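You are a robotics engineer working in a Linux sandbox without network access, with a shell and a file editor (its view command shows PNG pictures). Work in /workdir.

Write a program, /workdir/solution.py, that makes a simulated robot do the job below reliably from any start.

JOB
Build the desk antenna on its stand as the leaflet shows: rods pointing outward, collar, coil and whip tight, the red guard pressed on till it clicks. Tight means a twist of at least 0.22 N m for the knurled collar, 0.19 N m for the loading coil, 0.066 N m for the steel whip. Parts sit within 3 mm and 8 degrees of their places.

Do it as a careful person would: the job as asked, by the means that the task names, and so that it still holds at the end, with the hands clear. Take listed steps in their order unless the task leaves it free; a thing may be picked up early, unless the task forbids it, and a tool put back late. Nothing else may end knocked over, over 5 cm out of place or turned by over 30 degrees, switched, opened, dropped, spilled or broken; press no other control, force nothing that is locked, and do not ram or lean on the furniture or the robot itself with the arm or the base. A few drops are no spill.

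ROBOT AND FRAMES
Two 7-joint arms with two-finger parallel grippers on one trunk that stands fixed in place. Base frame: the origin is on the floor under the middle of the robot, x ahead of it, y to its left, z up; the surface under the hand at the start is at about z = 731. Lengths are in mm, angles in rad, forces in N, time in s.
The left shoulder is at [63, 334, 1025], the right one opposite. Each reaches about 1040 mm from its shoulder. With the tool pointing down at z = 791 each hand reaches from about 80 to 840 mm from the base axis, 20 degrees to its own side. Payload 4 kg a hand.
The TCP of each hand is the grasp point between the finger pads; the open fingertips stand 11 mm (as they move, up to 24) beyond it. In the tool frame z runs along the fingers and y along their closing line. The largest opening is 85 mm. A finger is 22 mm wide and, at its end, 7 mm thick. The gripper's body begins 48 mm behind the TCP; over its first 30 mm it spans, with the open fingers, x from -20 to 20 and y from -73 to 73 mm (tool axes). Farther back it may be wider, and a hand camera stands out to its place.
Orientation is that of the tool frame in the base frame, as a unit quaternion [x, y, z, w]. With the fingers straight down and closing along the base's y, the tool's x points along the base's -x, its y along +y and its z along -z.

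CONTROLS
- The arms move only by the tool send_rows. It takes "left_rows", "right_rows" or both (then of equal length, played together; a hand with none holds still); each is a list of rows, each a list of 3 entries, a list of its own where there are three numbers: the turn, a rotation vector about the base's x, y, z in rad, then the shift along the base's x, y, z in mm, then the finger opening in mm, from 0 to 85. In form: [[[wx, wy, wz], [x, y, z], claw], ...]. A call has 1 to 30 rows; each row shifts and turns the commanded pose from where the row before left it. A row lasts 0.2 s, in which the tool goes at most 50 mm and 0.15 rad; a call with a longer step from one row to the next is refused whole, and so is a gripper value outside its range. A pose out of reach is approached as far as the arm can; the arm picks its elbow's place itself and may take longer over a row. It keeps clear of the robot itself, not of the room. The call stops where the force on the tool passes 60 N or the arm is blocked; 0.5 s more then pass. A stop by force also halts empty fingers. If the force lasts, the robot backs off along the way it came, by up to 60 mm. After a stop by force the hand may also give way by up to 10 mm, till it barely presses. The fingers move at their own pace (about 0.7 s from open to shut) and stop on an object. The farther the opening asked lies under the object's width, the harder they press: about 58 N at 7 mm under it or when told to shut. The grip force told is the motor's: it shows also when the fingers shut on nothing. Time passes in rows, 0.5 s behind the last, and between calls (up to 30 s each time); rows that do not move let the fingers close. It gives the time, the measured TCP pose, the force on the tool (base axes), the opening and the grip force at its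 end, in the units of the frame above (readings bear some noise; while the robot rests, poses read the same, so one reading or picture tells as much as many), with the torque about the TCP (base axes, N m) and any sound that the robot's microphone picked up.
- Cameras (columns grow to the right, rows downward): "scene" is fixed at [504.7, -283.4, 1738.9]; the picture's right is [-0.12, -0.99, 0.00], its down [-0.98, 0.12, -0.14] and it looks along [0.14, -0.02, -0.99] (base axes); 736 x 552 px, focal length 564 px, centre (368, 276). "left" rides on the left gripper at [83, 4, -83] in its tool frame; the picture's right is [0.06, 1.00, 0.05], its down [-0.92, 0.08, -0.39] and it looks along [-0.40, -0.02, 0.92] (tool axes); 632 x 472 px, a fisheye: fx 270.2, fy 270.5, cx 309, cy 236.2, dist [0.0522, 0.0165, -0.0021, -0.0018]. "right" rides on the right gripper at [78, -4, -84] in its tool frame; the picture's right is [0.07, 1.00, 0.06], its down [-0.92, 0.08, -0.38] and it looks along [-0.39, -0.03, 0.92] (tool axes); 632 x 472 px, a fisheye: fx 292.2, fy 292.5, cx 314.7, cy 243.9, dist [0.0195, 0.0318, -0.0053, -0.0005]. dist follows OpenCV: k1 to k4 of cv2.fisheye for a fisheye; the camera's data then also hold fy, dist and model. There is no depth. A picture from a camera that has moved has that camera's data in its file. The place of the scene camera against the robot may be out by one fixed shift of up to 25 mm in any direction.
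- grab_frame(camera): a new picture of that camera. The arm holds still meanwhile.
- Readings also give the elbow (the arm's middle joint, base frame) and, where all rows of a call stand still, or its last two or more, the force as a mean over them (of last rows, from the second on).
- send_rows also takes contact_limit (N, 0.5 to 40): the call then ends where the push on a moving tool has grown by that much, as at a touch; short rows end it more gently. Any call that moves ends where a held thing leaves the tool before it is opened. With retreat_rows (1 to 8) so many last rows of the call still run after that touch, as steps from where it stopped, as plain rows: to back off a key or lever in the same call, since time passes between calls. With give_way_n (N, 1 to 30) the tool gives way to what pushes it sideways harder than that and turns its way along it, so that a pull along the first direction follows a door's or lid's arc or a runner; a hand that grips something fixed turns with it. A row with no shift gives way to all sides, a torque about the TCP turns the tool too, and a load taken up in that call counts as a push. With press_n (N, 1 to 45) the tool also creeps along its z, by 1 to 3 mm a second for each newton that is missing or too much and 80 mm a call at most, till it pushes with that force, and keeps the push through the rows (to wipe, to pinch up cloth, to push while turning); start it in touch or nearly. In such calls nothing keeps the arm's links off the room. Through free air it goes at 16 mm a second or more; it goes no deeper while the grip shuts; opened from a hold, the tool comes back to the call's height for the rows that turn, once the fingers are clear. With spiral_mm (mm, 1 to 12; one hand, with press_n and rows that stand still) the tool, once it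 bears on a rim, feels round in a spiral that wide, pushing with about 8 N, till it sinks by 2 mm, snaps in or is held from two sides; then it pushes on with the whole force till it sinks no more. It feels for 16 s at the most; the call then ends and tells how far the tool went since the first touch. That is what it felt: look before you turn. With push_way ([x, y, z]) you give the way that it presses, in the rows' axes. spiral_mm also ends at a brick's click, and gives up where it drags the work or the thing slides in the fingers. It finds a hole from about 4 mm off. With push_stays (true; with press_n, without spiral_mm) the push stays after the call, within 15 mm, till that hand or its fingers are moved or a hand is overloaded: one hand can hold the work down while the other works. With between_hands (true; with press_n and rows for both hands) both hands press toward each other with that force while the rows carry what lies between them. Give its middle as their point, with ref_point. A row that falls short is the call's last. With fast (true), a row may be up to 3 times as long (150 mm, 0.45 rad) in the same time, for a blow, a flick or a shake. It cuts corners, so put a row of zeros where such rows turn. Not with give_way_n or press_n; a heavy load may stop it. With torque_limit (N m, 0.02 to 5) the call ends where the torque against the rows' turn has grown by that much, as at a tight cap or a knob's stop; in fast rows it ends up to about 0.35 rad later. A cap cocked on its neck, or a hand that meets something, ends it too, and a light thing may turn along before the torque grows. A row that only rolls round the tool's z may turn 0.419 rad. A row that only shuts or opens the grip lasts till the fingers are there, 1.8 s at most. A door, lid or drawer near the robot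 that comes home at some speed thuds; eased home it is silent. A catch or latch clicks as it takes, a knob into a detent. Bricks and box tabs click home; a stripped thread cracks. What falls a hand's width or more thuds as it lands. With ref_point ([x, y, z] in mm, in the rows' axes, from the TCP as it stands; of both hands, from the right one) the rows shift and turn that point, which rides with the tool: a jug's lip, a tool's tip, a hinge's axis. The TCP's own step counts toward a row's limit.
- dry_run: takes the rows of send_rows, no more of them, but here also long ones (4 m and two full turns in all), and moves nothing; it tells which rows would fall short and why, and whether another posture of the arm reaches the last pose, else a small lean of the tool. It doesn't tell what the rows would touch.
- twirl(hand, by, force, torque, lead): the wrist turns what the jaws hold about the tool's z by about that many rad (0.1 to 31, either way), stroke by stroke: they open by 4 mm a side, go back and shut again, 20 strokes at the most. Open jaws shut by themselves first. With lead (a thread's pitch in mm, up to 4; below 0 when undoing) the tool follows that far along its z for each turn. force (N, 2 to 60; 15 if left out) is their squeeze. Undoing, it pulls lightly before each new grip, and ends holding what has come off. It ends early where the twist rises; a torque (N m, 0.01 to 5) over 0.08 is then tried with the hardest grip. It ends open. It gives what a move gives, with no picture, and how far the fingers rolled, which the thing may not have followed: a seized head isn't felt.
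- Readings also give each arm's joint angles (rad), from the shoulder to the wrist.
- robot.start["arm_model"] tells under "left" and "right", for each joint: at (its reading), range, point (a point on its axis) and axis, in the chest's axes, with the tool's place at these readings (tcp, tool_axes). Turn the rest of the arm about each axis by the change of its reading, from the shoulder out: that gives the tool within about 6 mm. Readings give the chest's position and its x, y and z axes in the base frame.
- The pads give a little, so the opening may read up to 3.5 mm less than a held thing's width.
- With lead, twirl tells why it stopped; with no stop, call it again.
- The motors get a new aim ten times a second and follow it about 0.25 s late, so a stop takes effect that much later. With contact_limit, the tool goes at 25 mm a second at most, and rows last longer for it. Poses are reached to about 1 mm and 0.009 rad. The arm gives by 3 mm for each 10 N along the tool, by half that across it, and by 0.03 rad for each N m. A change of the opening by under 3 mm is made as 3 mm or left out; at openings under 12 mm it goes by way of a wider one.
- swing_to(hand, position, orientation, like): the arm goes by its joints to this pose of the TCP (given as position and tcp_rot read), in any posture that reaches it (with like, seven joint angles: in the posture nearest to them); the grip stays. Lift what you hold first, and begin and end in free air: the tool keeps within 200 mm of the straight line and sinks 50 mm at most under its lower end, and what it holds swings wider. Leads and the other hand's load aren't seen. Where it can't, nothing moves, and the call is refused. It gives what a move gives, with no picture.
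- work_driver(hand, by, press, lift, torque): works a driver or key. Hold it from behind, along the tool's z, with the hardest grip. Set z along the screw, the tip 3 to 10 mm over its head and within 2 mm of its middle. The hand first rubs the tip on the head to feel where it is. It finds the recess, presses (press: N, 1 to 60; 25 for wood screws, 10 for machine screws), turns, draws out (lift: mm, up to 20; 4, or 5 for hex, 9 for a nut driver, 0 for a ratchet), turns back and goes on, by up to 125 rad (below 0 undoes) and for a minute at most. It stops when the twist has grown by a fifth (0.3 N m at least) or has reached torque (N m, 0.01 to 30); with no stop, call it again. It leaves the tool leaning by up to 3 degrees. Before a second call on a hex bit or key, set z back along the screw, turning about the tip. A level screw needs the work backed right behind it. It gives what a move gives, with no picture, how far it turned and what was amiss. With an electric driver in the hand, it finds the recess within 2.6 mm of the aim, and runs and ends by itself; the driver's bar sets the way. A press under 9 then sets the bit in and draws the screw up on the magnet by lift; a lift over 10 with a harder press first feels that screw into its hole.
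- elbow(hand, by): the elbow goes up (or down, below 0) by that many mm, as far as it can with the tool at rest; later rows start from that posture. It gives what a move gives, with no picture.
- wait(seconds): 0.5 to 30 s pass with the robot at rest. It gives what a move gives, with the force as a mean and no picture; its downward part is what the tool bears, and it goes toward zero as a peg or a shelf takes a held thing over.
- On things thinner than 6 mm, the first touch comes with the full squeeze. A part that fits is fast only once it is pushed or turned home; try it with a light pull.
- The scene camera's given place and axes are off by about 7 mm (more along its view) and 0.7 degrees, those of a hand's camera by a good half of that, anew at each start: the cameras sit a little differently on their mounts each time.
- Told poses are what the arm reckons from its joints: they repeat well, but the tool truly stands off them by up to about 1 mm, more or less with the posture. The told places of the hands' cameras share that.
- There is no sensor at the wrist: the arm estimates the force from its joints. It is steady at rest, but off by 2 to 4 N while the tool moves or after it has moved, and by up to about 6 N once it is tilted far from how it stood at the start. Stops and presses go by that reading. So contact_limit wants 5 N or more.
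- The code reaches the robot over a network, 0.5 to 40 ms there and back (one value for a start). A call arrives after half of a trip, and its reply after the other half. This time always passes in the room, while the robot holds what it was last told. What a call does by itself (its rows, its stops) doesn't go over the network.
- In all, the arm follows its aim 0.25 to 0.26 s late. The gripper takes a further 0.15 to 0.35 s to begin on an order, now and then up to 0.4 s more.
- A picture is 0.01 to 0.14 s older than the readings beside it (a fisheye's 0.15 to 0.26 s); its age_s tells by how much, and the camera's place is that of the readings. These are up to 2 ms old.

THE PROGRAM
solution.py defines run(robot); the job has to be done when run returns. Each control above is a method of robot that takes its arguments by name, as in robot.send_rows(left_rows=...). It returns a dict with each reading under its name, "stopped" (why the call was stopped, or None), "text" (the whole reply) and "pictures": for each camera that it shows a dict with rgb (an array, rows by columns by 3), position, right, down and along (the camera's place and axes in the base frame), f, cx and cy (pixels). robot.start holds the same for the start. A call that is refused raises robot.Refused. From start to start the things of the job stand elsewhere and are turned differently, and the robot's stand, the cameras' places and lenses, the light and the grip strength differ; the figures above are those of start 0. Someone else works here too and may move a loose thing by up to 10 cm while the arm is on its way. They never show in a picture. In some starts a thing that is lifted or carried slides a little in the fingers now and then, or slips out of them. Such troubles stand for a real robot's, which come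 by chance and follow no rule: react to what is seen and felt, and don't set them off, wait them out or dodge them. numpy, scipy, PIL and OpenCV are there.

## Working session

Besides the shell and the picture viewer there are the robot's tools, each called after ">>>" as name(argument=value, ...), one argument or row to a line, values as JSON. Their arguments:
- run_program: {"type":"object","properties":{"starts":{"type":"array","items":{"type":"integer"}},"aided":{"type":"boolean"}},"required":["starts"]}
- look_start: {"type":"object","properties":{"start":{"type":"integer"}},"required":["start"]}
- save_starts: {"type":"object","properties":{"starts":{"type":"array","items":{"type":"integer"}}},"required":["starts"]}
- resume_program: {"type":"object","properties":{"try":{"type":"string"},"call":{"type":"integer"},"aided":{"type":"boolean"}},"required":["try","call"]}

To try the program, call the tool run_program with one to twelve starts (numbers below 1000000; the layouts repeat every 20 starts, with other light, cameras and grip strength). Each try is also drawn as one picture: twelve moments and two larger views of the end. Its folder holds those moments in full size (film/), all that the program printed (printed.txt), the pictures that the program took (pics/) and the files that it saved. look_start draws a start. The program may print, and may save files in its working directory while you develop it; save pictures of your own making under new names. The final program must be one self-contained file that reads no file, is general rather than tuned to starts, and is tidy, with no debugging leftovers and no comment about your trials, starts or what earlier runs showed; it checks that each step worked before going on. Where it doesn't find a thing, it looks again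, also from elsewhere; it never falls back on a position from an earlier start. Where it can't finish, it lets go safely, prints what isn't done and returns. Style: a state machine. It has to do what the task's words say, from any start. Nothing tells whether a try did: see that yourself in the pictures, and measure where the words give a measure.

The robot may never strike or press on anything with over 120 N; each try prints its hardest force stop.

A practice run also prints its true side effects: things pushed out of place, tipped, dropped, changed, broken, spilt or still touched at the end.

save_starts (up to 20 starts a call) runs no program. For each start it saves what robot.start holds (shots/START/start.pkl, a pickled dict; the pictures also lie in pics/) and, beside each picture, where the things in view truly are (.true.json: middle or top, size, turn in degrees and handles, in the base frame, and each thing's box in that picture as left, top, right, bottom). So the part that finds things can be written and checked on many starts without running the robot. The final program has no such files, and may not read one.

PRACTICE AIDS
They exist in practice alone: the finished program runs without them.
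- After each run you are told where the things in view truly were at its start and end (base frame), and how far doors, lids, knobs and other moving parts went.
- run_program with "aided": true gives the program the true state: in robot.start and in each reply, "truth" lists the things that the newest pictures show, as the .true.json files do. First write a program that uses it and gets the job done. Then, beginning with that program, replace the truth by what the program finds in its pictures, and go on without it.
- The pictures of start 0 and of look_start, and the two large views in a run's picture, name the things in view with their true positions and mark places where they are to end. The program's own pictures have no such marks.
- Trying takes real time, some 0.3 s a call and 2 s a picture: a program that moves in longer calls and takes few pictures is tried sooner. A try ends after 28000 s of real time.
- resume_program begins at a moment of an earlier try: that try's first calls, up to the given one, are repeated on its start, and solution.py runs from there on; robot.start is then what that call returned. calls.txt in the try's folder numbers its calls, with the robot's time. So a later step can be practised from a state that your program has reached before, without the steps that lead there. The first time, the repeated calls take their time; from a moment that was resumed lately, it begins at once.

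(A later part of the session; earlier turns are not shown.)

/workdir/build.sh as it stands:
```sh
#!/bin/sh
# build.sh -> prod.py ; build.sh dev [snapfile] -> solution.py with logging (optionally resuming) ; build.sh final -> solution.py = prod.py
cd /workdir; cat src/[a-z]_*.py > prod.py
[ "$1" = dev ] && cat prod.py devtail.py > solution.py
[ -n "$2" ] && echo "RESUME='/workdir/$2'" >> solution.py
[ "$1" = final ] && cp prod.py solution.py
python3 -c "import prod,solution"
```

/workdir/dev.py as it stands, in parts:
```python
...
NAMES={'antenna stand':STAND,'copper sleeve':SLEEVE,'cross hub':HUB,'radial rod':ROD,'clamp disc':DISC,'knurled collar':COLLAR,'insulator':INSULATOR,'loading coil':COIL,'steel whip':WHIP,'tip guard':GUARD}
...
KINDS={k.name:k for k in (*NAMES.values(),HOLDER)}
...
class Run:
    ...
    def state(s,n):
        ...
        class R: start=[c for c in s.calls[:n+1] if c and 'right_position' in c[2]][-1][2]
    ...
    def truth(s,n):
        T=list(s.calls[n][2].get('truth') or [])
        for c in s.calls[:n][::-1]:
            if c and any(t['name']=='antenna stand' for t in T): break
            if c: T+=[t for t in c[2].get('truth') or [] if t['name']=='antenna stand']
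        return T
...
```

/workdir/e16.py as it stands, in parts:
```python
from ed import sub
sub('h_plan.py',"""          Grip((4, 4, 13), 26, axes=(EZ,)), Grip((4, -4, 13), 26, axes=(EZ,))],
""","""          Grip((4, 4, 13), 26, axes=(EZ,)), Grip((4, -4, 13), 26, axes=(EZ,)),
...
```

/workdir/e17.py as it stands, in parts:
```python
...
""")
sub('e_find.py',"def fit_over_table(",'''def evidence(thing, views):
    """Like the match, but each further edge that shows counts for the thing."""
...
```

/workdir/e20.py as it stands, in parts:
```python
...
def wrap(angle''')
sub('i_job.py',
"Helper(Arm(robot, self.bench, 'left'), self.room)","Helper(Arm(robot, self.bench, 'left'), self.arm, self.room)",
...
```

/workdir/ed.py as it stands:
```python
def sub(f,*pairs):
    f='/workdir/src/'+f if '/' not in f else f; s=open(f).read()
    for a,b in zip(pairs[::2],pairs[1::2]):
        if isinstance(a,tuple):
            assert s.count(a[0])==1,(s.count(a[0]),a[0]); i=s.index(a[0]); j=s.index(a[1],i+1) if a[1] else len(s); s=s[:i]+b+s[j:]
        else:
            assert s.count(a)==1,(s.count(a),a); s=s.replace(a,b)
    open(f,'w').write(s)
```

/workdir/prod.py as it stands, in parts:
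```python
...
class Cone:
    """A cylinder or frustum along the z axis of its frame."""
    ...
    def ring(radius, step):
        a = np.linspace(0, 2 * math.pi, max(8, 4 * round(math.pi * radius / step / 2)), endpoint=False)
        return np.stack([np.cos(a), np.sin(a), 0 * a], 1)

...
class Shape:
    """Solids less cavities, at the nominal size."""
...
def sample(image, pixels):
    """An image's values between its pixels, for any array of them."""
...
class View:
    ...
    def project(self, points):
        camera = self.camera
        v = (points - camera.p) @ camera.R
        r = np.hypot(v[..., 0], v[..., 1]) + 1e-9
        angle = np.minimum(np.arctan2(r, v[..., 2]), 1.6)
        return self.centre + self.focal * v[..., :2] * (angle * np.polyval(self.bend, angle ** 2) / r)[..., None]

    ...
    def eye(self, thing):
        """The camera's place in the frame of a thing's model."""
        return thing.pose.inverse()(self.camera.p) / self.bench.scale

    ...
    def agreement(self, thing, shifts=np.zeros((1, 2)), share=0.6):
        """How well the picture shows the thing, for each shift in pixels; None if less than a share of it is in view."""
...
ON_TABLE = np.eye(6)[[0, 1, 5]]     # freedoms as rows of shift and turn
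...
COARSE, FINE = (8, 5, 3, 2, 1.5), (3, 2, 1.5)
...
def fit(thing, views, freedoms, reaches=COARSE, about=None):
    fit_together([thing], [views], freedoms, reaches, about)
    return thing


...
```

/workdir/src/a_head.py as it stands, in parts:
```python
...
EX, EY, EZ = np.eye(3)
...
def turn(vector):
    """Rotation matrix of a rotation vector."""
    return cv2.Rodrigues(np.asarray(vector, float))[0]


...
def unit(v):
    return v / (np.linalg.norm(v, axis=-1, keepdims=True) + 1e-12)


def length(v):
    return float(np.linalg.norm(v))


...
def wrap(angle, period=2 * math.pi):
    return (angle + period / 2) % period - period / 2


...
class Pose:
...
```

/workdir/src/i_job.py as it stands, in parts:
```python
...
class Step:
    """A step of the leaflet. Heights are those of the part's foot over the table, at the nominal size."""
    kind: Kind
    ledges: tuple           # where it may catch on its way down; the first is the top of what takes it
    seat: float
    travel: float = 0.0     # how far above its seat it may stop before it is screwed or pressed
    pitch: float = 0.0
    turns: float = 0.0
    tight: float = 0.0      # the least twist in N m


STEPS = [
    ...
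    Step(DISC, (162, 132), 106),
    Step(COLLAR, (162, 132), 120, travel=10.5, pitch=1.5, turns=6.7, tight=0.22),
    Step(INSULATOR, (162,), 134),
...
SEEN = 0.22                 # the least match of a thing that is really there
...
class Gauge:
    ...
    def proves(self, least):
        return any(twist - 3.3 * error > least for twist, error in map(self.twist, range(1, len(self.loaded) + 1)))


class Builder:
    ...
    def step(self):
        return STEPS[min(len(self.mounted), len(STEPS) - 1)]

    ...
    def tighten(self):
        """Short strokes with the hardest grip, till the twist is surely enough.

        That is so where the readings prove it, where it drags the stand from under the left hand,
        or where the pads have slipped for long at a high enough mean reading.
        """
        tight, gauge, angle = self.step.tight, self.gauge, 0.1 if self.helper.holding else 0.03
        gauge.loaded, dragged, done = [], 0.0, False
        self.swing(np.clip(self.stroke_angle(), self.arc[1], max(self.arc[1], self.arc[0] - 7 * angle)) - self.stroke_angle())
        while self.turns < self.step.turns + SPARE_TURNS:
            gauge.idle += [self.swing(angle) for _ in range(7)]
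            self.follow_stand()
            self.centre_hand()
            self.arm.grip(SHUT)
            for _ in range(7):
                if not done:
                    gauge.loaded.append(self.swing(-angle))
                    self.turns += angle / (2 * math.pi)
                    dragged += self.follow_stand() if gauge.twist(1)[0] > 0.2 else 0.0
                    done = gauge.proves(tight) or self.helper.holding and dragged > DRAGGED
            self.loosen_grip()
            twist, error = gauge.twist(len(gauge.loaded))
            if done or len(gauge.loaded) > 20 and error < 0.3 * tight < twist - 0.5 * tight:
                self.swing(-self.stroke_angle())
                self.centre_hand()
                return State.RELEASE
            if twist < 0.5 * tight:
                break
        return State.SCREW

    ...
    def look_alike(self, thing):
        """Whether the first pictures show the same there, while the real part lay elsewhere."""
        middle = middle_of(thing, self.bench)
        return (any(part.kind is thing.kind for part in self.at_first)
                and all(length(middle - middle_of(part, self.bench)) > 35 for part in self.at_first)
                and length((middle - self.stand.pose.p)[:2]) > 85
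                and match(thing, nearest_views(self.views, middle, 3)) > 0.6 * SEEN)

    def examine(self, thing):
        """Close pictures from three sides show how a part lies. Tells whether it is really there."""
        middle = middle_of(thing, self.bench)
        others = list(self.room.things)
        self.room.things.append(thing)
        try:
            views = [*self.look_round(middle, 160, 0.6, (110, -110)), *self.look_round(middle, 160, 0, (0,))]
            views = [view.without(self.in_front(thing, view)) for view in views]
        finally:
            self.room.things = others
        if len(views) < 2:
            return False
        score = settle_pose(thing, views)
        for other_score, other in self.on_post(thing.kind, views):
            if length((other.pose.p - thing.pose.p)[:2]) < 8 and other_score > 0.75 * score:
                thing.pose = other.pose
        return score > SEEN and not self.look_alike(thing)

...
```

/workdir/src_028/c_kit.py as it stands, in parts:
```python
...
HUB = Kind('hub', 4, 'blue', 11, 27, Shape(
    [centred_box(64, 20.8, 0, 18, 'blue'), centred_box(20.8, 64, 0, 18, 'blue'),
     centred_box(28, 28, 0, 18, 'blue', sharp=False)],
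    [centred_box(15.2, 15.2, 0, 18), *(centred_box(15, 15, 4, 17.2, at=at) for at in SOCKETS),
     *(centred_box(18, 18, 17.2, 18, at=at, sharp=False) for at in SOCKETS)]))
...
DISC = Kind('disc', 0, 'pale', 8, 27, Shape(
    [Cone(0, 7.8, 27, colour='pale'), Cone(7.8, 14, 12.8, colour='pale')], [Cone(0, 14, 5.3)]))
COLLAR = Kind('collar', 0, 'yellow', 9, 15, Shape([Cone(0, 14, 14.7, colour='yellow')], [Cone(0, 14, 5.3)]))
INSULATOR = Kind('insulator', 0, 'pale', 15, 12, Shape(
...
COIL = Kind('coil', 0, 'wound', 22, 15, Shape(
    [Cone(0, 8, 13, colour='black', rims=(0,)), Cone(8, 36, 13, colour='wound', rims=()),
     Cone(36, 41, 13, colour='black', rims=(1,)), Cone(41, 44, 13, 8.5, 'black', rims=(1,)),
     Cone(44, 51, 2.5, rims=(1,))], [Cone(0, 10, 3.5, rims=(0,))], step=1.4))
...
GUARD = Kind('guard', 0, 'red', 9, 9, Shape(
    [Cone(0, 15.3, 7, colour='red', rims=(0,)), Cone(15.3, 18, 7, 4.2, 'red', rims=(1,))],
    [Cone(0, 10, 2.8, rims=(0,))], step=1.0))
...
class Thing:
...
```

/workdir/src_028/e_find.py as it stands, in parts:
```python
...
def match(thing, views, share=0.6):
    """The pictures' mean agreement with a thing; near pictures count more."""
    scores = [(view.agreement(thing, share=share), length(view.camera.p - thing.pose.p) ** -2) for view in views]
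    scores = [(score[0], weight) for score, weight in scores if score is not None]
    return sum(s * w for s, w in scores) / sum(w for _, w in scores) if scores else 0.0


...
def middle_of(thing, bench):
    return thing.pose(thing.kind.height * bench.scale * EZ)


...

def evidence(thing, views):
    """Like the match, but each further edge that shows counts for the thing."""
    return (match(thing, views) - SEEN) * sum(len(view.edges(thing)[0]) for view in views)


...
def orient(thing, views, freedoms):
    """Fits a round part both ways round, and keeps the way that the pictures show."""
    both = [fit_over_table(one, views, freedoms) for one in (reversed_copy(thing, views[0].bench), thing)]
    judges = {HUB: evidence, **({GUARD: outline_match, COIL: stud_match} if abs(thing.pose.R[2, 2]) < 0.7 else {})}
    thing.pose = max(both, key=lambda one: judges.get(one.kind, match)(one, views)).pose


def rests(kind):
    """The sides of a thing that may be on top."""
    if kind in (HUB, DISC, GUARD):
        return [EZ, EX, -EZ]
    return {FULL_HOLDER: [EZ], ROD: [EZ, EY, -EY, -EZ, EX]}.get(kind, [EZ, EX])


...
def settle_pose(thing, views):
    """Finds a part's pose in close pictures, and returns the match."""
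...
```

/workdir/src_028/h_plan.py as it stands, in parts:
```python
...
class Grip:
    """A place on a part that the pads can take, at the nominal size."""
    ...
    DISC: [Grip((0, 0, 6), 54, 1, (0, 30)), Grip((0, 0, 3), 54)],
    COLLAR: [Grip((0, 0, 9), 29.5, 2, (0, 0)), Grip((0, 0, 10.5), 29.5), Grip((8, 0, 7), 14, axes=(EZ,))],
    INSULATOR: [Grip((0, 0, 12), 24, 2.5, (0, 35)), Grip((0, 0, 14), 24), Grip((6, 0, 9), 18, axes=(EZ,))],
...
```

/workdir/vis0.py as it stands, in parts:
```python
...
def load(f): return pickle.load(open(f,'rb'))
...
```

View /workdir/v/flip3.png

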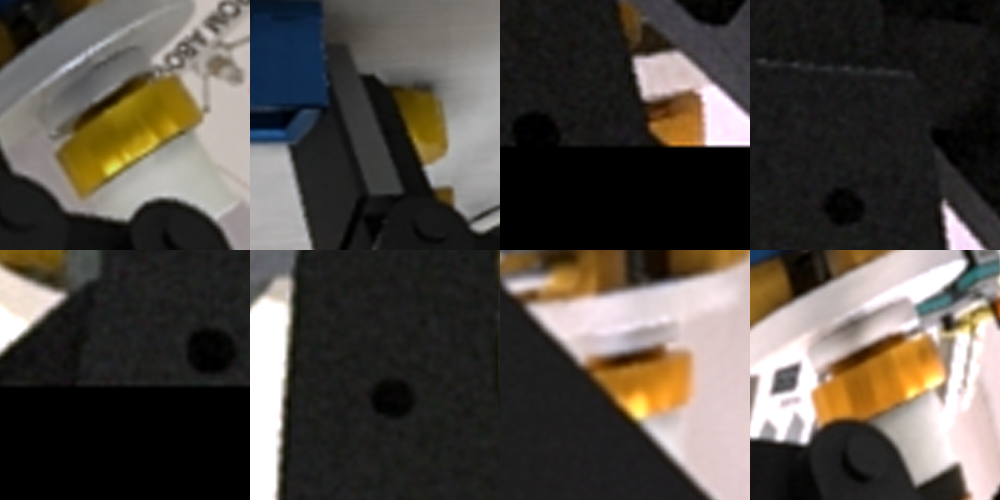

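```bash
cd /workdir && cat > e21.py <<'E'
from ed import sub
sub('c_kit.py',"""Shape([Cone(0, 14, 14.7, colour='yellow')], [Cone(0, 14, 5.3)]))""",
"""Shape(
    [Cone(0, 3.6, 8.5, colour='yellow', rims=(0,)), Cone(3.6, 14, 14.7, colour='yellow')], [Cone(0, 14, 5.3)]))""")
sub('h_plan.py',"Grip((0, 0, 10.5), 29.5), Grip((8, 0, 7), 14, axes=(EZ,))],","""Grip((0, 0, 10.5), 29.5), Grip((0, 0, 6.5), 29.5),
             Grip((5, 0, 7), 14, axes=(EZ,))],""")
sub('e_find.py','def evidence(','''def boss_match(thing, views):
    """How well the pictures show the collar's top as flat, and a step on its underside."""
    score = 0.0
    for view in views:
        facing = unit(view.eye(thing) - COLLAR.shape.middle)[2]
        face = Cone.ring(9, 1.2)[:, None] * np.linspace(7.5, 11, 8)[:, None] + (14 if facing > 0 else 1) * EZ
        shade = np.log(sample(view.rgb, view.project(thing.pose(face * view.bench.scale))).sum(2) + 1)
        if view.agreement(thing, share=0.85) is not None:
            score += facing ** 3 * (0.12 - np.ptp(ndimage.uniform_filter1d(shade, 5, 0, mode='wrap'), axis=1).mean())
    return score


def evidence(''',
'judges = {HUB: evidence, **({GUARD: outline_match, COIL: stud_match} if abs(thing.pose.R[2, 2]) < 0.7 else {})}',
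'''judges = {HUB: evidence, COLLAR: boss_match}
    if abs(thing.pose.R[2, 2]) < 0.7:
        judges = {HUB: evidence, GUARD: outline_match, COIL: stud_match}''',
'if kind in (HUB, DISC, GUARD):','if kind in (HUB, DISC, COLLAR, GUARD):')
E
python3 e21.py && ./build.sh && cat > t63.py <<'E'
from dev import *
data=pickle.load(open('v/collars.pkl','rb')); res={}
for up,name,n,v,p in data:
    a,b=(fit(Thing(COLLAR,q),[v],ON_TABLE,FINE) for q in (Pose(p),Pose(p+14*v.bench.scale*EZ,turn(math.pi*EX))))
    res.setdefault(up,[]).append((boss_match(a,[v])-boss_match(b,[v]),match(a,[v])-match(b,[v])))
for k in (0,1):
    print('down',np.sort(np.array(res[0])[:,k])); print('up',np.sort(np.array(res[1])[:,k])[:10])
import re
for d in glob.glob('runs/02*'):
    if not os.path.exists(d+'/log.txt'): continue
    L=open(d+'/log.txt').read()
    for m in re.finditer(r'^= settle_pose collar (\S+) \[(.*?)\]',L,re.M):
        ns=[int(x) for x in re.findall(r'# (\d+) pic',L[:m.start()])[-3:]]; R=Run(d[5:]); B=R.state(ns[0]); V=[R.view(n,B.bench) for n in ns]
        T=[t for t in R.truth(ns[-1]) if t['name']=='knurled collar']
        if not T: continue
        th=Thing(COLLAR,Pose(np.array(T[0]['centre'])-7*EZ+1)); s=settle_pose(th,V)
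        print(d,ns,m.group(1),round(s,2),th.pose.R[2],middle_of(th,B.bench)-T[0]['centre'],T[0]['tilt'],T[0]['centre'])
E
python3 t63.py; cat t18.py
```

```text
down [-0.5  -0.24 -0.21 -0.19 -0.19 -0.18 -0.1   0.01]
up [-0.13 -0.03 -0.03  0.01  0.01  0.01  0.02  0.02  0.02  0.02]
down [-0.08 -0.08 -0.06 -0.01 -0.    0.02  0.04  0.05]
up [0.08 0.12 0.12 0.15 0.16 0.16 0.16 0.16 0.17 0.17]
runs/028_start105 [334, 338, 341] 0.63 0.67 [ 0. -0.  1.] [0.46 0.68 1.48] 0 [578.0, -253.0, 747.0]
runs/028_start108 [473, 476, 479] 0.47 0.53 [-0. -0. -1.] [-0.81 -0.41 -2.08] 180 [572.0, -323.0, 749.0]
runs/028_start104 [368, 371, 374] 0.59 0.56 [-0. -0.  1.] [-0.03 -0.38  1.96] 0 [695.0, -269.0, 759.0]
runs/028_start104 [545, 549, 552] 0.6 0.61 [ 0. -0.  1.] [-0.12 -0.45  1.88] 0 [533.0, -169.0, 736.0]
runs/028_start104 [583, 587, 590] 0.62 0.63 [-0. -0.  1.] [-0.12 -0.47  1.88] 0 [573.0, -196.0, 736.0]
runs/028_start106 [277, 281, 284] 0.52 0.57 [-0. -0. -1.] [ 0.08  0.12 -2.3 ] 180 [437.0, -130.0, 749.0]
runs/027_start7 [275, 279, 282] 0.57 0.59 [ 0. -0.  1.] [-0.43  0.28  2.53] 0 [634.0, -66.0, 751.0]
runs/027_start18 [309, 313, 316] 0.6 0.63 [-0. -0.  1.] [-0.09 -0.47  2.1 ] 0 [673.0, -540.0, 752.0]
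from dev import *
rng=np.random.default_rng(int(sys.argv[1])); which=sys.argv[2].split(','); reps=int(sys.argv[3])
runs={n:Run(f'{r}_start{n}') for r,ns in (('014',(3,4,7,9)),('023',(1,5,6,10)),('026',(0,2,8,11,12,13,14,18))) for n in ns}
UP={(0,0,1):'Z',(0,0,-1):'-Z',(1,0,0):'X',(0,1,0):'Y',(0,-1,0):'-Y'}
def scene(kind):
    n=rng.choice(list(runs)); R=runs[n]
    num=lambda k:[int(os.path.basename(f).split('_')[0]) for f in glob.glob(R.dir+f'/snap/*_{k}.pkl')]
    first=max(i for i in num('pick') if i<min(num('carry')))
    B=R.state(first); B.unsure=[]; B.mounted=[]; B.shunned=[]; B.put_aside=[]
    idx=rng.choice([i for i,s in enumerate(STEPS) if s.kind is kind])
    for s in STEPS[:idx]:
        t=[x for x in B.loose if x.kind is s.kind][0]; S=B.seats(s); t.pose=S[rng.integers(len(S))]; B.loose.remove(t); B.mounted.append(t)
    B.hemmed_in=lambda:[]
    return n,B,[x for x in B.loose if x.kind is kind][0]
def chain(B,t):
    out=[]
    for x in [x for x in B.loose if x.kind is t.kind and x is not t]: B.loose.remove(x)
    for i in range(12):
        try: st=B.choose()
        except Trouble:
            if length(B.slide)<10 or out[-1:]==['!']: return out+['FAIL']
            out.append('!'); continue
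        if st is State.SHIFT_STAND:
            sl=B.slide
            def go(*a): raise KeyError
            B.travel=go
            try: B.shift_stand(); return out+[f'nogrip{sl[:2]}','FAIL']
            except KeyError: pass
            for x in [B.stand,*B.mounted]: x.pose=x.pose.shifted(sl)
            out.append(f'S{length(sl):.0f}'); continue
        p=B.plan; out.append(f"{'' if B.part is t else B.part.kind.name[:4]+':'}{'M' if B.mounting else UP.get(tuple(np.round(p.targets[0].R[2]).astype(int)))}{p.cost:.0f}")
        if B.mounting: return out
        B.hold=p.hold; B.part.pose=B.best_place(p.targets,HOVER); B.hold=None; B.put_aside.append(B.part)
    return out+['LOOP']
if __name__=='__main__':
  for name in which:
    kind=KINDS[name]
    for up in rests(kind):
        line=[]
        for r in range(reps):
            n,B,t=scene(kind); ob=B.room.obstacles(t); was=t.pose.p.copy()
            while True:
                u=rng.uniform(); xy=was*u+(1-u)*B.stand.pose.p+rng.normal(0,45,3)
                if os.environ.get('NEAR'): xy=B.stand.pose.p+rng.uniform(60,120)*level(rng.uniform(0,6.28))
                t.pose=resting(kind,up,rng.uniform(0,6.28),B.bench).shifted(xy*[1,1,0])
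                if ob.tree.query(B.room.surface(t))[0].min()>3 and length((xy-B.stand.pose.p)[:2])>60 and B.room.distance_to(B.room.at_height(B.room.bare,0))[tuple(np.round((xy[:2]-B.room.grid[0,0])/4).astype(int))]<1: break
            gap=ob.tree.query(middle_of(t,B.bench))[0]
            info=f"s{n} r{length((xy-SHOULDER)[:2]):.0f} d{length((xy-B.stand.pose.p)[:2]):.0f} g{gap:.0f}"
            c=chain(B,t); line.append('>'.join(c)+(f'({info})' if c[-1] in('FAIL','LOOP') else ''))
        print(name,UP[tuple(up.astype(int))],' | '.join(line),flush=True)
```

```bash
cd /workdir && python3 - <<'E'
from ed import sub
sub('e_find.py','''    score = 0.0
    for view in views:
        facing''','''    score = match(thing, views)
    for view in views:
        facing''','(0.12 - np.ptp','(0.09 - np.ptp')
E
./build.sh; python3 t63.py | cut -c1-150; sed -i 's/    B.hemmed_in=lambda:\[\]/    B.hemmed_in=lambda:[]; B.send_helper_aside=lambda:None/' t18.py; timeout 500 python3 t18.py 5 collar 8
```

```text
down [-0.63 -0.36 -0.32 -0.24 -0.23 -0.23 -0.11  0.01]
up [-0.09  0.13  0.19  0.22  0.22  0.24  0.25  0.25  0.26  0.26]
down [-0.08 -0.08 -0.06 -0.01 -0.    0.02  0.04  0.05]
up [0.08 0.12 0.12 0.15 0.16 0.16 0.16 0.16 0.17 0.17]
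runs/028_start105 [334, 338, 341] 0.63 0.67 [ 0. -0.  1.] [0.46 0.68 1.48] 0 [578.0, -253.0, 747.0]
runs/028_start108 [473, 476, 479] 0.47 0.53 [-0. -0. -1.] [-0.81 -0.41 -2.08] 180 [572.0, -323.0, 749.0]
runs/028_start104 [368, 371, 374] 0.59 0.56 [-0. -0.  1.] [-0.03 -0.38  1.96] 0 [695.0, -269.0, 759.0]
runs/028_start104 [545, 549, 552] 0.6 0.61 [ 0. -0.  1.] [-0.12 -0.45  1.88] 0 [533.0, -169.0, 736.0]
runs/028_start104 [583, 587, 590] 0.62 0.63 [-0. -0.  1.] [-0.12 -0.47  1.88] 0 [573.0, -196.0, 736.0]
runs/028_start106 [277, 281, 284] 0.52 0.57 [-0. -0. -1.] [ 0.08  0.12 -2.3 ] 180 [437.0, -130.0, 749.0]
runs/027_start7 [275, 279, 282] 0.57 0.59 [ 0. -0.  1.] [-0.43  0.28  2.53] 0 [634.0, -66.0, 751.0]
runs/027_start18 [309, 313, 316] 0.6 0.63 [-0. -0.  1.] [-0.09 -0.47  2.1 ] 0 [673.0, -540.0, 752.0]
collar Z M0 | Z12>M0 | M0 | M0 | M0 | M0 | Z7>M0 | M0
collar X Z28>M0 | X25>Z5>M0 | Z9>M0 | Z11>M0 | X13>Z5>M0 | Z9>M0 | X7>Z4>M0 | Z14>M0
collar -Z X17>Z8>M0 | -Z8>X15>Z7>M0 | X15>Z7>M0 | X23>Z5>M0 | X13>Z4>M0 | -Z10>X15>Z6>M0 | -Z8>X24>Z4>M0 | -Z9>X17>Z5>M0
```

```bash
cd /workdir && cat > t64.py <<'E'
from dev import *
import re
res={}
for d in sorted(glob.glob('runs/02*')):
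    if not os.path.exists(d+'/log.txt'): continue
    L=open(d+'/log.txt').read(); R=None
    for m in re.finditer(r'^= settle_pose (\w+) (\S+) \[(.*?)\] \[(.*?)\]',L,re.M):
        R=R or Run(d[5:]); n=int(re.findall(r'# (\d+) pic',L[:m.start()])[-1]); kind=KINDS[m.group(1)]
        T=[t for t in R.truth(n) if NAMES.get(t['name']) is kind]; p=np.array(m.group(3).split(),float); up=np.array(m.group(4).split(),float)
        ok=any(length(p-t['centre'])<kind.shape.radius*1.1+3 for t in T)
        res.setdefault((kind.name,ok),[]).append((float(m.group(2)),'s' if abs(up[2])<5 else ''))
for k in sorted(res): print(k,' '.join(f'{a}{b}' for a,b in sorted(res[k])))
E
python3 t64.py
```

```text
('coil', True) 0.36s 0.39s 0.39s 0.39s 0.39s 0.4s 0.4s 0.41s 0.43 0.43 0.45s 0.47 0.47 0.47s 0.49 0.5s 0.5s 0.5s 0.5s 0.5s 0.51s 0.51s 0.51s 0.52s
('collar', False) 0.38 0.49
('collar', True) 0.47 0.52 0.57 0.59 0.6 0.6 0.62 0.63
('disc', True) 0.52 0.56 0.59 0.63 0.68 0.69 0.69 0.7 0.7 0.7 0.72 0.72 0.73 0.74
('guard', False) 0.07
('guard', True) 0.46s 0.5 0.51s 0.51s 0.52s 0.52s 0.53s 0.53s 0.53s 0.53s 0.53s 0.53s 0.54s 0.54s 0.54s 0.56s 0.58s 0.61s 0.62s 0.62s
('hub', False) 0.48
('hub', True) 0.42 0.43 0.43 0.45 0.46 0.47 0.5
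('insulator', False) 0.01s 0.11s 0.12 0.13 0.14s 0.15s 0.15s 0.16s 0.16s 0.17s 0.18s 0.18s 0.19s 0.19s 0.2 0.21s 0.22s 0.23s 0.23s 0.23s 0.23s 0.23s 0.24s 0.25s 0.25s 0.26s 0.28s 0.28s 0.29s 0.29s 0.3 0.32s 0.32s 0.34s 0.34s 0.34s 0.48s
('insulator', True) 0.57s 0.65 0.7 0.73 0.76 0.77 0.77 0.77 0.79 0.8 0.88
('rod', True) 0.42 0.43s 0.44s 0.44s 0.44s 0.44s 0.45 0.45s 0.45s 0.45s 0.46 0.46s 0.47s 0.48 0.48 0.48 0.48s 0.49s 0.49s 0.49s 0.5s 0.51s 0.52s 0.52s 0.52s 0.53 0.53s 0.53s 0.53s 0.54 0.54s 0.55s 0.56s 0.57
('sleeve', True) 0.33 0.59 0.59s 0.59s 0.59s 0.6 0.6s 0.63 0.63s 0.66
('whip', False) 0.02s 0.03s 0.06s 0.07s 0.09s 0.11s 0.12s 0.12s 0.13s 0.14 0.14s 0.14s 0.14s 0.14s 0.15s 0.15s 0.17s 0.17s 0.17s 0.18 0.2s 0.22s 0.25s 0.25s 0.27 0.29s 0.34s
('whip', True) 0.32s 0.36s 0.36s 0.39s 0.41s 0.42s 0.45s 0.46s 0.47 0.47s 0.48s 0.51s 0.53s
```

```bash
cd /workdir; cat > t65.py <<'E'
from dev import *
import re
R=Run(sys.argv[1]); L=open(R.dir+'/log.txt').read(); st=re.findall(r'^> (\w+ \w+) call (\d+)',L,re.M); n0=[int(b) for a,b in st if a=='tighten collar'][0]-8; last=None
for n,c in enumerate(R.calls):
    T={t['name']:t for t in c[2].get('truth') or []}
    if n>=n0 and 'knurled collar' in T and 'antenna stand' in T and 'clock' in c[2]:
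        y=round(wrap(T['knurled collar']['yaw']-T['antenna stand']['yaw'],360))
        if last is None or abs(y-last)>=int(sys.argv[2]):
            print(n,c[2]['clock'],[a for a,b in st if int(b)<n][-1],y,'stand',T['antenna stand']['yaw'],'w',c[2].get('right_grip_width'),'F',c[2].get('right_ft_force'),'T',c[2]['right_wrist_torque'][2],'LF',c[2].get('left_ft_force')); last=y
E
python3 t65.py 028_start102 2; python3 t65.py 028_start108 2
```

```text
497 814.3 screw collar -109 stand 179.0 w 27.6 F [-1.8, -2.7, 1.7] T 0.03 LF [0.3, -2.9, 29.8]
498 815.2 screw collar -116 stand 179.0 w 27.6 F [-2.2, -2.9, 1.6] T 0.02 LF [0.5, -2.9, 29.7]
499 816.1 screw collar -124 stand 179.0 w 27.6 F [-2.0, -2.8, 1.2] T 0.16 LF [0.4, -3.0, 29.7]
500 817.0 screw collar -133 stand 179.0 w 27.6 F [-1.6, -0.3, 1.7] T 0.18 LF [0.3, -2.8, 29.8]
501 818.0 screw collar -140 stand 179.0 w 27.6 F [-1.1, -1.3, 1.6] T 0.17 LF [0.4, -2.9, 29.6]
502 818.9 screw collar -149 stand 179.0 w 27.6 F [-1.4, -0.8, 1.0] T 0.18 LF [0.3, -3.0, 29.7]
503 819.8 screw collar -156 stand 179.0 w 27.6 F [-0.6, -1.3, 1.2] T 0.11 LF [0.3, -2.8, 29.7]
504 820.7 screw collar -164 stand 179.0 w 27.6 F [-1.4, -2.0, 1.2] T 0.17 LF [0.4, -2.9, 29.6]
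520 832.9 tighten collar -171 stand 180.0 w 28.1 F [-1.8, 0.6, 3.4] T 0.18 LF [0.3, -2.9, 29.4]
521 833.6 tighten collar -177 stand 180.0 w 28.1 F [-2.5, 0.9, 2.9] T 0.05 LF [0.3, -2.9, 29.5]
522 834.3 tighten collar 178 stand 180.0 w 28.1 F [-2.2, 1.4, 2.7] T 0.02 LF [0.3, -2.9, 29.6]
523 835.0 tighten collar 172 stand 180.0 w 28.1 F [-2.0, -1.0, 2.9] T -0.02 LF [0.2, -2.9, 29.6]
524 835.7 tighten collar 166 stand 180.0 w 28.1 F [-1.9, -0.9, 2.5] T -0.11 LF [0.3, -2.8, 29.7]
525 836.4 tighten collar 160 stand 180.0 w 28.1 F [-0.7, -0.5, 1.8] T -0.02 LF [0.1, -2.7, 29.7]
526 837.1 tighten collar 155 stand 180.0 w 28.1 F [-1.9, -1.5, 3.6] T 0.07 LF [0.2, -2.8, 29.5]
531 844.1 screw collar 146 stand 180.0 w 28.1 F [1.3, -1.2, 2.6] T 0.0 LF [-0.1, -2.4, 30.0]
532 845.0 screw collar 138 stand 180.0 w 28.1 F [1.5, -2.2, 2.5] T 0.07 LF [0.0, -2.4, 29.9]
533 845.9 screw collar 130 stand 180.0 w 28.1 F [-0.2, -2.1, 4.5] T 0.06 LF [0.1, -2.4, 29.8]
534 846.8 screw collar 122 stand 180.0 w 28.1 F [-0.5, -1.6, 4.5] T 0.01 LF [0.1, -2.4, 29.9]
535 847.7 screw collar 114 stand 180.0 w 28.1 F [-0.9, -3.3, 3.3] T 0.05 LF [0.1, -2.5, 29.8]
536 848.6 screw collar 106 stand 180.0 w 28.1 F [-1.5, -2.9, 3.9] T -0.02 LF [0.1, -2.4, 29.7]
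537 849.5 screw collar 98 stand 180.0 w 28.1 F [-1.3, -3.4, 3.4] T 0.07 LF [0.1, -2.4, 29.9]
538 850.5 screw collar 90 stand 180.0 w 28.1 F [-0.5, -3.5, 4.8] T 0.06 LF [0.1, -2.3, 29.9]
539 851.4 screw collar 82 stand 180.0 w 28.1 F [-1.3, -3.7, 3.6] T 0.09 LF [0.1, -2.3, 29.8]
540 852.3 screw collar 74 stand 180.0 w 28.1 F [0.5, -4.3, 3.7] T 0.07 LF [0.0, -2.3, 29.8]
541 853.2 screw collar 66 stand 180.0 w 28.1 F [-2.5, -3.7, 4.4] T 0.01 LF [0.0, -2.2, 29.9]
542 854.1 screw collar 58 stand 180.0 w 28.1 F [-1.6, -3.1, 3.9] T 0.02 LF [0.0, -2.2, 29.9]
543 855.0 screw collar 50 stand 180.0 w 28.1 F [-3.1, -3.6, 4.2] T -0.01 LF [0.2, -2.4, 29.7]
544 855.9 screw collar 42 stand 180.0 w 28.1 F [-3.2, -4.2, 1.8] T 0.09 LF [0.1, -2.3, 29.9]
545 856.8 screw collar 34 stand 180.0 w 28.1 F [-3.2, -3.8, 3.0] T 0.1 LF [-0.1, -2.2, 29.9]
546 857.7 screw collar 26 stand 180.0 w 28.1 F [-5.5, -4.0, 3.5] T 0.04 LF [0.0, -2.3, 29.8]
547 858.6 screw collar 18 stand 180.0 w 28.1 F [-3.6, -6.1, 4.0] T 0.07 LF [0.0, -2.1, 29.9]
548 859.5 screw collar 10 stand 180.0 w 28.1 F [-3.5, -4.5, 3.9] T 0.07 LF [0.0, -2.1, 29.9]
549 860.4 screw collar 2 stand 180.0 w 28.1 F [-3.1, -4.4, 2.8] T 0.0 LF [0.2, -2.1, 29.9]
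550 861.3 screw collar -6 stand 180.0 w 28.1 F [-3.8, -5.6, 2.7] T 0.08 LF [0.0, -2.1, 29.8]
551 862.2 screw collar -14 stand 180.0 w 28.1 F [-5.4, -6.4, 2.4] T 0.07 LF [0.2, -2.2, 29.8]
552 863.1 screw collar -22 stand 180.0 w 28.1 F [-5.9, -6.3, 3.3] T 0.07 LF [0.0, -2.1, 29.9]
553 864.0 screw collar -30 stand 180.0 w 28.1 F [-5.0, -6.0, 3.5] T 0.07 LF [-0.1, -1.8, 30.0]
554 864.9 screw collar -38 stand 180.0 w 28.1 F [-6.7, -5.2, 3.8] T 0.02 LF [0.0, -2.1, 29.8]
555 865.8 screw collar -46 stand 180.0 w 28.1 F [-5.5, -6.9, 3.1] T 0.03 LF [0.0, -1.9, 30.0]
556 866.7 screw collar -54 stand 180.0 w 28.1 F [-4.3, -5.9, 2.0] T 0.04 LF [0.1, -2.0, 29.9]
557 867.6 screw collar -62 stand 180.0 w 28.1 F [-4.9, -5.6, 3.4] T 0.02 LF [0.0, -1.8, 29.9]
558 868.5 screw collar -70 stand 180.0 w 28.1 F [-5.5, -5.2, 3.9] T 0.08 LF [0.0, -1.9, 29.8]
559 869.2 screw collar -75 stand 180.0 w 28.1 F [-5.9, -4.4, 4.3] T 0.14 LF [0.0, -1.8, 29.9]
572 880.1 tighten collar -81 stand 180.0 w 28.1 F [2.7, 0.4, 3.5] T -0.02 LF [-0.2, -1.9, 30.0]
573 880.8 tighten collar -87 stand 180.0 w 28.1 F [2.6, -0.5, 4.1] T -0.03 LF [-0.3, -1.9, 30.0]
574 881.5 tighten collar -93 stand 180.0 w 28.1 F [2.8, -0.1, 3.9] T 0.11 LF [-0.2, -1.9, 30.0]
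575 882.2 tighten collar -99 stand 180.0 w 28.1 F [2.4, -0.9, 3.4] T 0.09 LF [-0.3, -1.9, 30.1]
576 882.9 tighten collar -104 stand 180.0 w 28.1 F [2.7, -0.4, 3.1] T 0.1 LF [-0.2, -1.7, 30.2]
577 883.6 tighten collar -110 stand 180.0 w 28.1 F [2.9, -1.7, 3.5] T 0.11 LF [-0.3, -1.7, 30.1]
578 884.3 tighten collar -116 stand 180.0 w 28.1 F [3.3, -1.7, 2.7] T 0.14 LF [-0.3, -1.7, 30.0]
586 896.8 screw collar -124 stand 180.0 w 28.1 F [-2.2, -2.6, 0.5] T 0.0 LF [-0.4, -1.5, 30.1]
587 897.7 screw collar -132 stand 180.0 w 28.1 F [-2.0, -2.0, 1.1] T 0.12 LF [-0.4, -1.3, 30.1]
588 898.6 screw collar -139 stand 180.0 w 28.1 F [-1.9, -1.8, 0.8] T 0.11 LF [-0.4, -1.4, 30.1]
589 899.5 screw collar -147 stand 180.0 w 28.1 F [-1.3, -2.0, 0.8] T 0.35 LF [-0.4, -1.2, 30.2]
590 900.4 screw collar -155 stand 180.0 w 28.1 F [-2.6, -2.1, 0.6] T 0.38 LF [-0.4, -1.2, 30.3]
602 909.3 tighten collar -160 stand 180.0 w 28.1 F [-2.4, -3.1, 3.0] T 0.46 LF [-0.2, -1.4, 30.0]
604 910.3 tighten collar -165 stand 180.0 w 28.1 F [-1.0, -3.8, 2.3] T 0.5 LF [-0.1, -1.4, 30.1]
606 911.3 tighten collar -171 stand 180.0 w 28.1 F [-2.2, -2.9, 3.3] T 0.59 LF [-0.2, -1.3, 30.1]
1035 1558.3 screw whip -169 stand -179.0 w 22.8 F [0.5, -0.5, -0.3] T -0.03 LF [3.1, -7.4, 27.6]
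1049 1587.4 screw whip -167 stand -179.0 w 22.8 F [-0.7, -1.5, 0.1] T -0.04 LF [2.6, -6.6, 27.9]
1074 1630.5 tighten whip -165 stand -179.0 w 14.8 F [-0.6, -0.3, 1.9] T 0.03 LF [2.0, -5.5, 28.3]
1171 1750.2 insert guard -163 stand -179.0 w 12.8 F [0.6, -4.7, 1.9] T 0.13 LF [0.1, -1.9, -1.4]
609 1025.4 screw collar 174 stand -92.0 w 26.8 F [-2.7, -1.6, -0.8] T -0.1 LF [0.2, -1.3, 26.9]
610 1026.3 screw collar 166 stand -92.0 w 26.8 F [-3.1, -2.4, -0.8] T -0.19 LF [0.5, -1.4, 26.8]
611 1027.3 screw collar 158 stand -92.0 w 26.8 F [-3.1, -1.2, 0.2] T -0.04 LF [0.6, -1.7, 26.8]
612 1028.2 screw collar 150 stand -92.0 w 26.8 F [-3.2, -1.4, -0.2] T 0.14 LF [0.7, -1.8, 26.8]
613 1029.1 screw collar 143 stand -92.0 w 26.8 F [-5.4, -1.3, -0.5] T -0.04 LF [0.4, -1.7, 26.9]
614 1030.1 screw collar 135 stand -92.0 w 26.8 F [-3.8, -1.6, -0.1] T 0.01 LF [0.4, -1.6, 26.8]
615 1031.0 screw collar 127 stand -92.0 w 26.8 F [-4.5, -1.4, -1.0] T 0.2 LF [0.3, -1.4, 26.6]
616 1032.0 screw collar 120 stand -92.0 w 26.8 F [-5.1, 0.0, -0.3] T 0.22 LF [0.7, -1.7, 26.6]
629 1043.2 tighten collar 115 stand -92.0 w 27.6 F [2.9, -0.7, 1.2] T 0.05 LF [0.5, -1.7, 26.5]
630 1043.9 tighten collar 109 stand -92.0 w 27.6 F [3.6, -0.4, 1.4] T 0.04 LF [0.0, -1.2, 27.0]
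631 1044.6 tighten collar 104 stand -92.0 w 27.6 F [2.9, -1.6, 0.6] T 0.39 LF [0.1, -1.3, 27.1]
633 1045.8 tighten collar 99 stand -92.0 w 27.6 F [4.4, -0.9, 0.3] T 0.58 LF [0.5, -1.6, 26.7]
936 1363.7 screw coil 101 stand -92.0 w 23.6 F [1.5, 0.2, 0.5] T -0.13 LF [2.6, -3.0, 29.0]
```

```bash
cd /workdir && cat > t65.py <<'E'
from dev import *
import re
for name in sys.argv[1:]:
    R=Run(name); L=open(R.dir+'/log.txt').read(); st=re.findall(r'^> (\w+ \w+) call (\d+)',L,re.M); n0=[int(b) for a,b in st if a=='release collar'][0]; last=None
    print(name,[(a[:3]+a.split()[1][:4],int(b)) for a,b in st if a.split()[0] in('steady','check') and int(b)>n0])
    for n,c in enumerate(R.calls):
        T={t['name']:t for t in c[2].get('truth') or []}
        if n>=n0 and 'knurled collar' in T and 'antenna stand' in T and 'clock' in c[2]:
            y=round(wrap(T['knurled collar']['yaw']-T['antenna stand']['yaw'],360))
            if last is None or y>last:
                print('  ',n,c[2]['clock'],[a for a,b in st if int(b)<n][-1],y,[(k[:4],round(wrap(T[k]['yaw']-T['antenna stand']['yaw'],360))) for k in('clamp disc','insulator','loading coil','copper sleeve') if k in T],'LF',c[2].get('left_ft_force')); last=y
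E
python3 t65.py 028_start102 028_start108 026_start13 027_start7
```

```text
028_start102 [('checoll', 624), ('cheinsu', 701), ('stecoil', 802), ('checoil', 944), ('stewhip', 1017), ('chewhip', 1116), ('cheguar', 1174), ('cheguar', 1196)]
   611 919.4 tighten collar -171 [('clam', -161), ('insu', 164), ('load', -130), ('copp', 52)] LF [-0.3, -1.4, 30.2]
   835 1282.8 screw coil -170 [('clam', -160), ('insu', 124), ('load', 179), ('copp', 53)] LF [1.7, -4.8, 28.6]
   1035 1558.3 screw whip -169 [('clam', -162), ('insu', 125), ('load', 67), ('copp', 52)] LF [3.1, -7.4, 27.6]
   1040 1567.5 screw whip -168 [('clam', -162), ('insu', 125), ('load', 67), ('copp', 52)] LF [3.1, -7.6, 27.5]
   1049 1587.4 screw whip -167 [('clam', -162), ('insu', 126), ('load', 67), ('copp', 53)] LF [2.6, -6.6, 27.9]
   1057 1610.8 screw whip -166 [('clam', -163), ('insu', 127), ('load', 68), ('copp', 53)] LF [2.2, -6.0, 28.2]
   1074 1630.5 tighten whip -165 [('clam', -163), ('insu', 127), ('load', 69), ('copp', 53)] LF [2.0, -5.5, 28.3]
   1092 1643.7 tighten whip -164 [('clam', -164), ('insu', 128), ('load', 69), ('copp', 53)] LF [1.9, -5.2, 28.3]
   1171 1750.2 insert guard -163 [('clam', -164), ('insu', 129), ('load', 62), ('copp', 53)] LF [0.1, -1.9, -1.4]
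   1193 1775.3 press guard -162 [('clam', -164), ('insu', 129), ('load', 63), ('copp', 53)] LF [0.1, -0.9, -0.5]
028_start108 [('checoll', 645), ('cheinsu', 666), ('stecoil', 905), ('checoil', 976), ('stewhip', 1063), ('chewhip', 1137), ('cheguar', 1155), ('cheguar', 1169)]
   638 1052.7 tighten collar 99 [('clam', -143), ('insu', 98), ('load', -177), ('copp', 57)] LF [0.2, -1.4, 26.7]
   930 1352.6 screw coil 100 [('clam', -143), ('insu', -42), ('load', 133), ('copp', 56)] LF [2.8, -3.7, 28.8]
   936 1363.7 screw coil 101 [('clam', -143), ('insu', -42), ('load', 133), ('copp', 56)] LF [2.6, -3.0, 29.0]
   943 1380.3 screw coil 102 [('clam', -143), ('insu', -42), ('load', -97), ('copp', 56)] LF [2.1, -2.4, 29.3]
026_start13 [('checoll', 416), ('cheinsu', 435), ('stecoil', 477), ('checoil', 584), ('stewhip', 600), ('chewhip', 737), ('cheguar', 759), ('cheguar', 782)]
   405 651.5 tighten collar -108 [('clam', 32), ('insu', -29), ('load', 82), ('copp', -93)] LF [0.6, -3.1, 29.7]
   608 974.1 screw whip -107 [('clam', 31), ('insu', -122), ('load', -76), ('copp', -93)] LF [1.2, -4.0, 29.6]
   614 985.0 screw whip -106 [('clam', 31), ('insu', -121), ('load', -75), ('copp', -93)] LF [1.7, -4.4, 29.4]
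   617 999.0 screw whip -105 [('clam', 30), ('insu', -120), ('load', -75), ('copp', -93)] LF [1.5, -4.2, 29.5]
   623 1009.5 screw whip -104 [('clam', 30), ('insu', -120), ('load', -75), ('copp', -93)] LF [1.4, -4.0, 29.7]
   630 1023.9 screw whip -103 [('clam', 30), ('insu', -119), ('load', -75), ('copp', -93)] LF [1.0, -3.7, 29.9]
   644 1042.4 screw whip -102 [('clam', 30), ('insu', -118), ('load', -74), ('copp', -93)] LF [1.6, -4.3, 29.7]
   656 1053.2 screw whip -101 [('clam', 29), ('insu', -117), ('load', -74), ('copp', -93)] LF [1.2, -4.0, 30.0]
   670 1066.1 screw whip -100 [('clam', 29), ('insu', -117), ('load', -74), ('copp', -93)] LF [1.2, -4.0, 30.0]
027_start7 [('checoll', 556), ('cheinsu', 580), ('stecoil', 616), ('checoil', 747), ('stewhip', 768), ('chewhip', 944), ('cheguar', 961), ('cheguar', 988)]
   543 781.7 tighten collar 76 [('clam', 79), ('insu', -32), ('load', 20), ('copp', -120)] LF [2.6, -3.2, 30.1]
   712 1055.0 screw coil 77 [('clam', 79), ('insu', 85), ('load', -107), ('copp', -119)] LF [4.8, -4.4, 27.6]
   795 1173.2 screw whip 78 [('clam', 76), ('insu', 85), ('load', -122), ('copp', -120)] LF [7.6, -5.5, 27.3]
   807 1197.6 screw whip 79 [('clam', 75), ('insu', 85), ('load', -122), ('copp', -120)] LF [6.9, -5.0, 27.6]
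   827 1220.3 screw whip 80 [('clam', 74), ('insu', 86), ('load', -122), ('copp', -120)] LF [6.2, -4.9, 27.4]
   858 1252.8 screw whip 81 [('clam', 73), ('insu', 87), ('load', -122), ('copp', -120)] LF [5.4, -4.3, 27.8]
   871 1268.5 screw whip 82 [('clam', 74), ('insu', 88), ('load', -121), ('copp', -119)] LF [4.6, -3.8, 28.0]
   882 1279.1 screw whip 83 [('clam', 74), ('insu', 88), ('load', -122), ('copp', -119)] LF [5.1, -3.9, 27.8]
   917 1308.0 tighten whip 84 [('clam', 73), ('insu', 88), ('load', -122), ('copp', -119)] LF [4.6, -3.8, 28.1]
   971 1373.6 press guard 85 [('clam', 72), ('insu', 89), ('load', -123), ('copp', -120)] LF [-0.8, -0.8, 0.0]
```

```bash
cd /workdir && cat > e22.py <<'E'
from ed import sub
sub('i_job.py',
'''    tight: float = 0.0      # the least twist in N m
''','''    tight: float = 0.0      # the least twist in N m
    reserve: float = 0.0    # more twist for a part that may ease while the later ones are screwed on
''',
'turns=6.7, tight=0.22)','turns=6.7, tight=0.22, reserve=0.13)',
'done = gauge.proves(tight) or','done = gauge.proves(tight + self.step.reserve) or',
'return score > SEEN and not self.look_alike(thing)',"return score > SEEN * (1.75 if thing.kind.colour == 'pale' else 1.2) and not self.look_alike(thing)")
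E
python3 e22.py && ./build.sh dev && echo "DROPS={'collar':0.9,'hub':0.3,'rod':0.1,'disc':0.2,'sleeve':0.2,'insulator':0.3,'whip':0.3}" >> solution.py
df -h /workdir | tail -1; du -sh runs
```

```text
/dev/vda        252G  5.9G   76G   8% /
3.7G	runs
```

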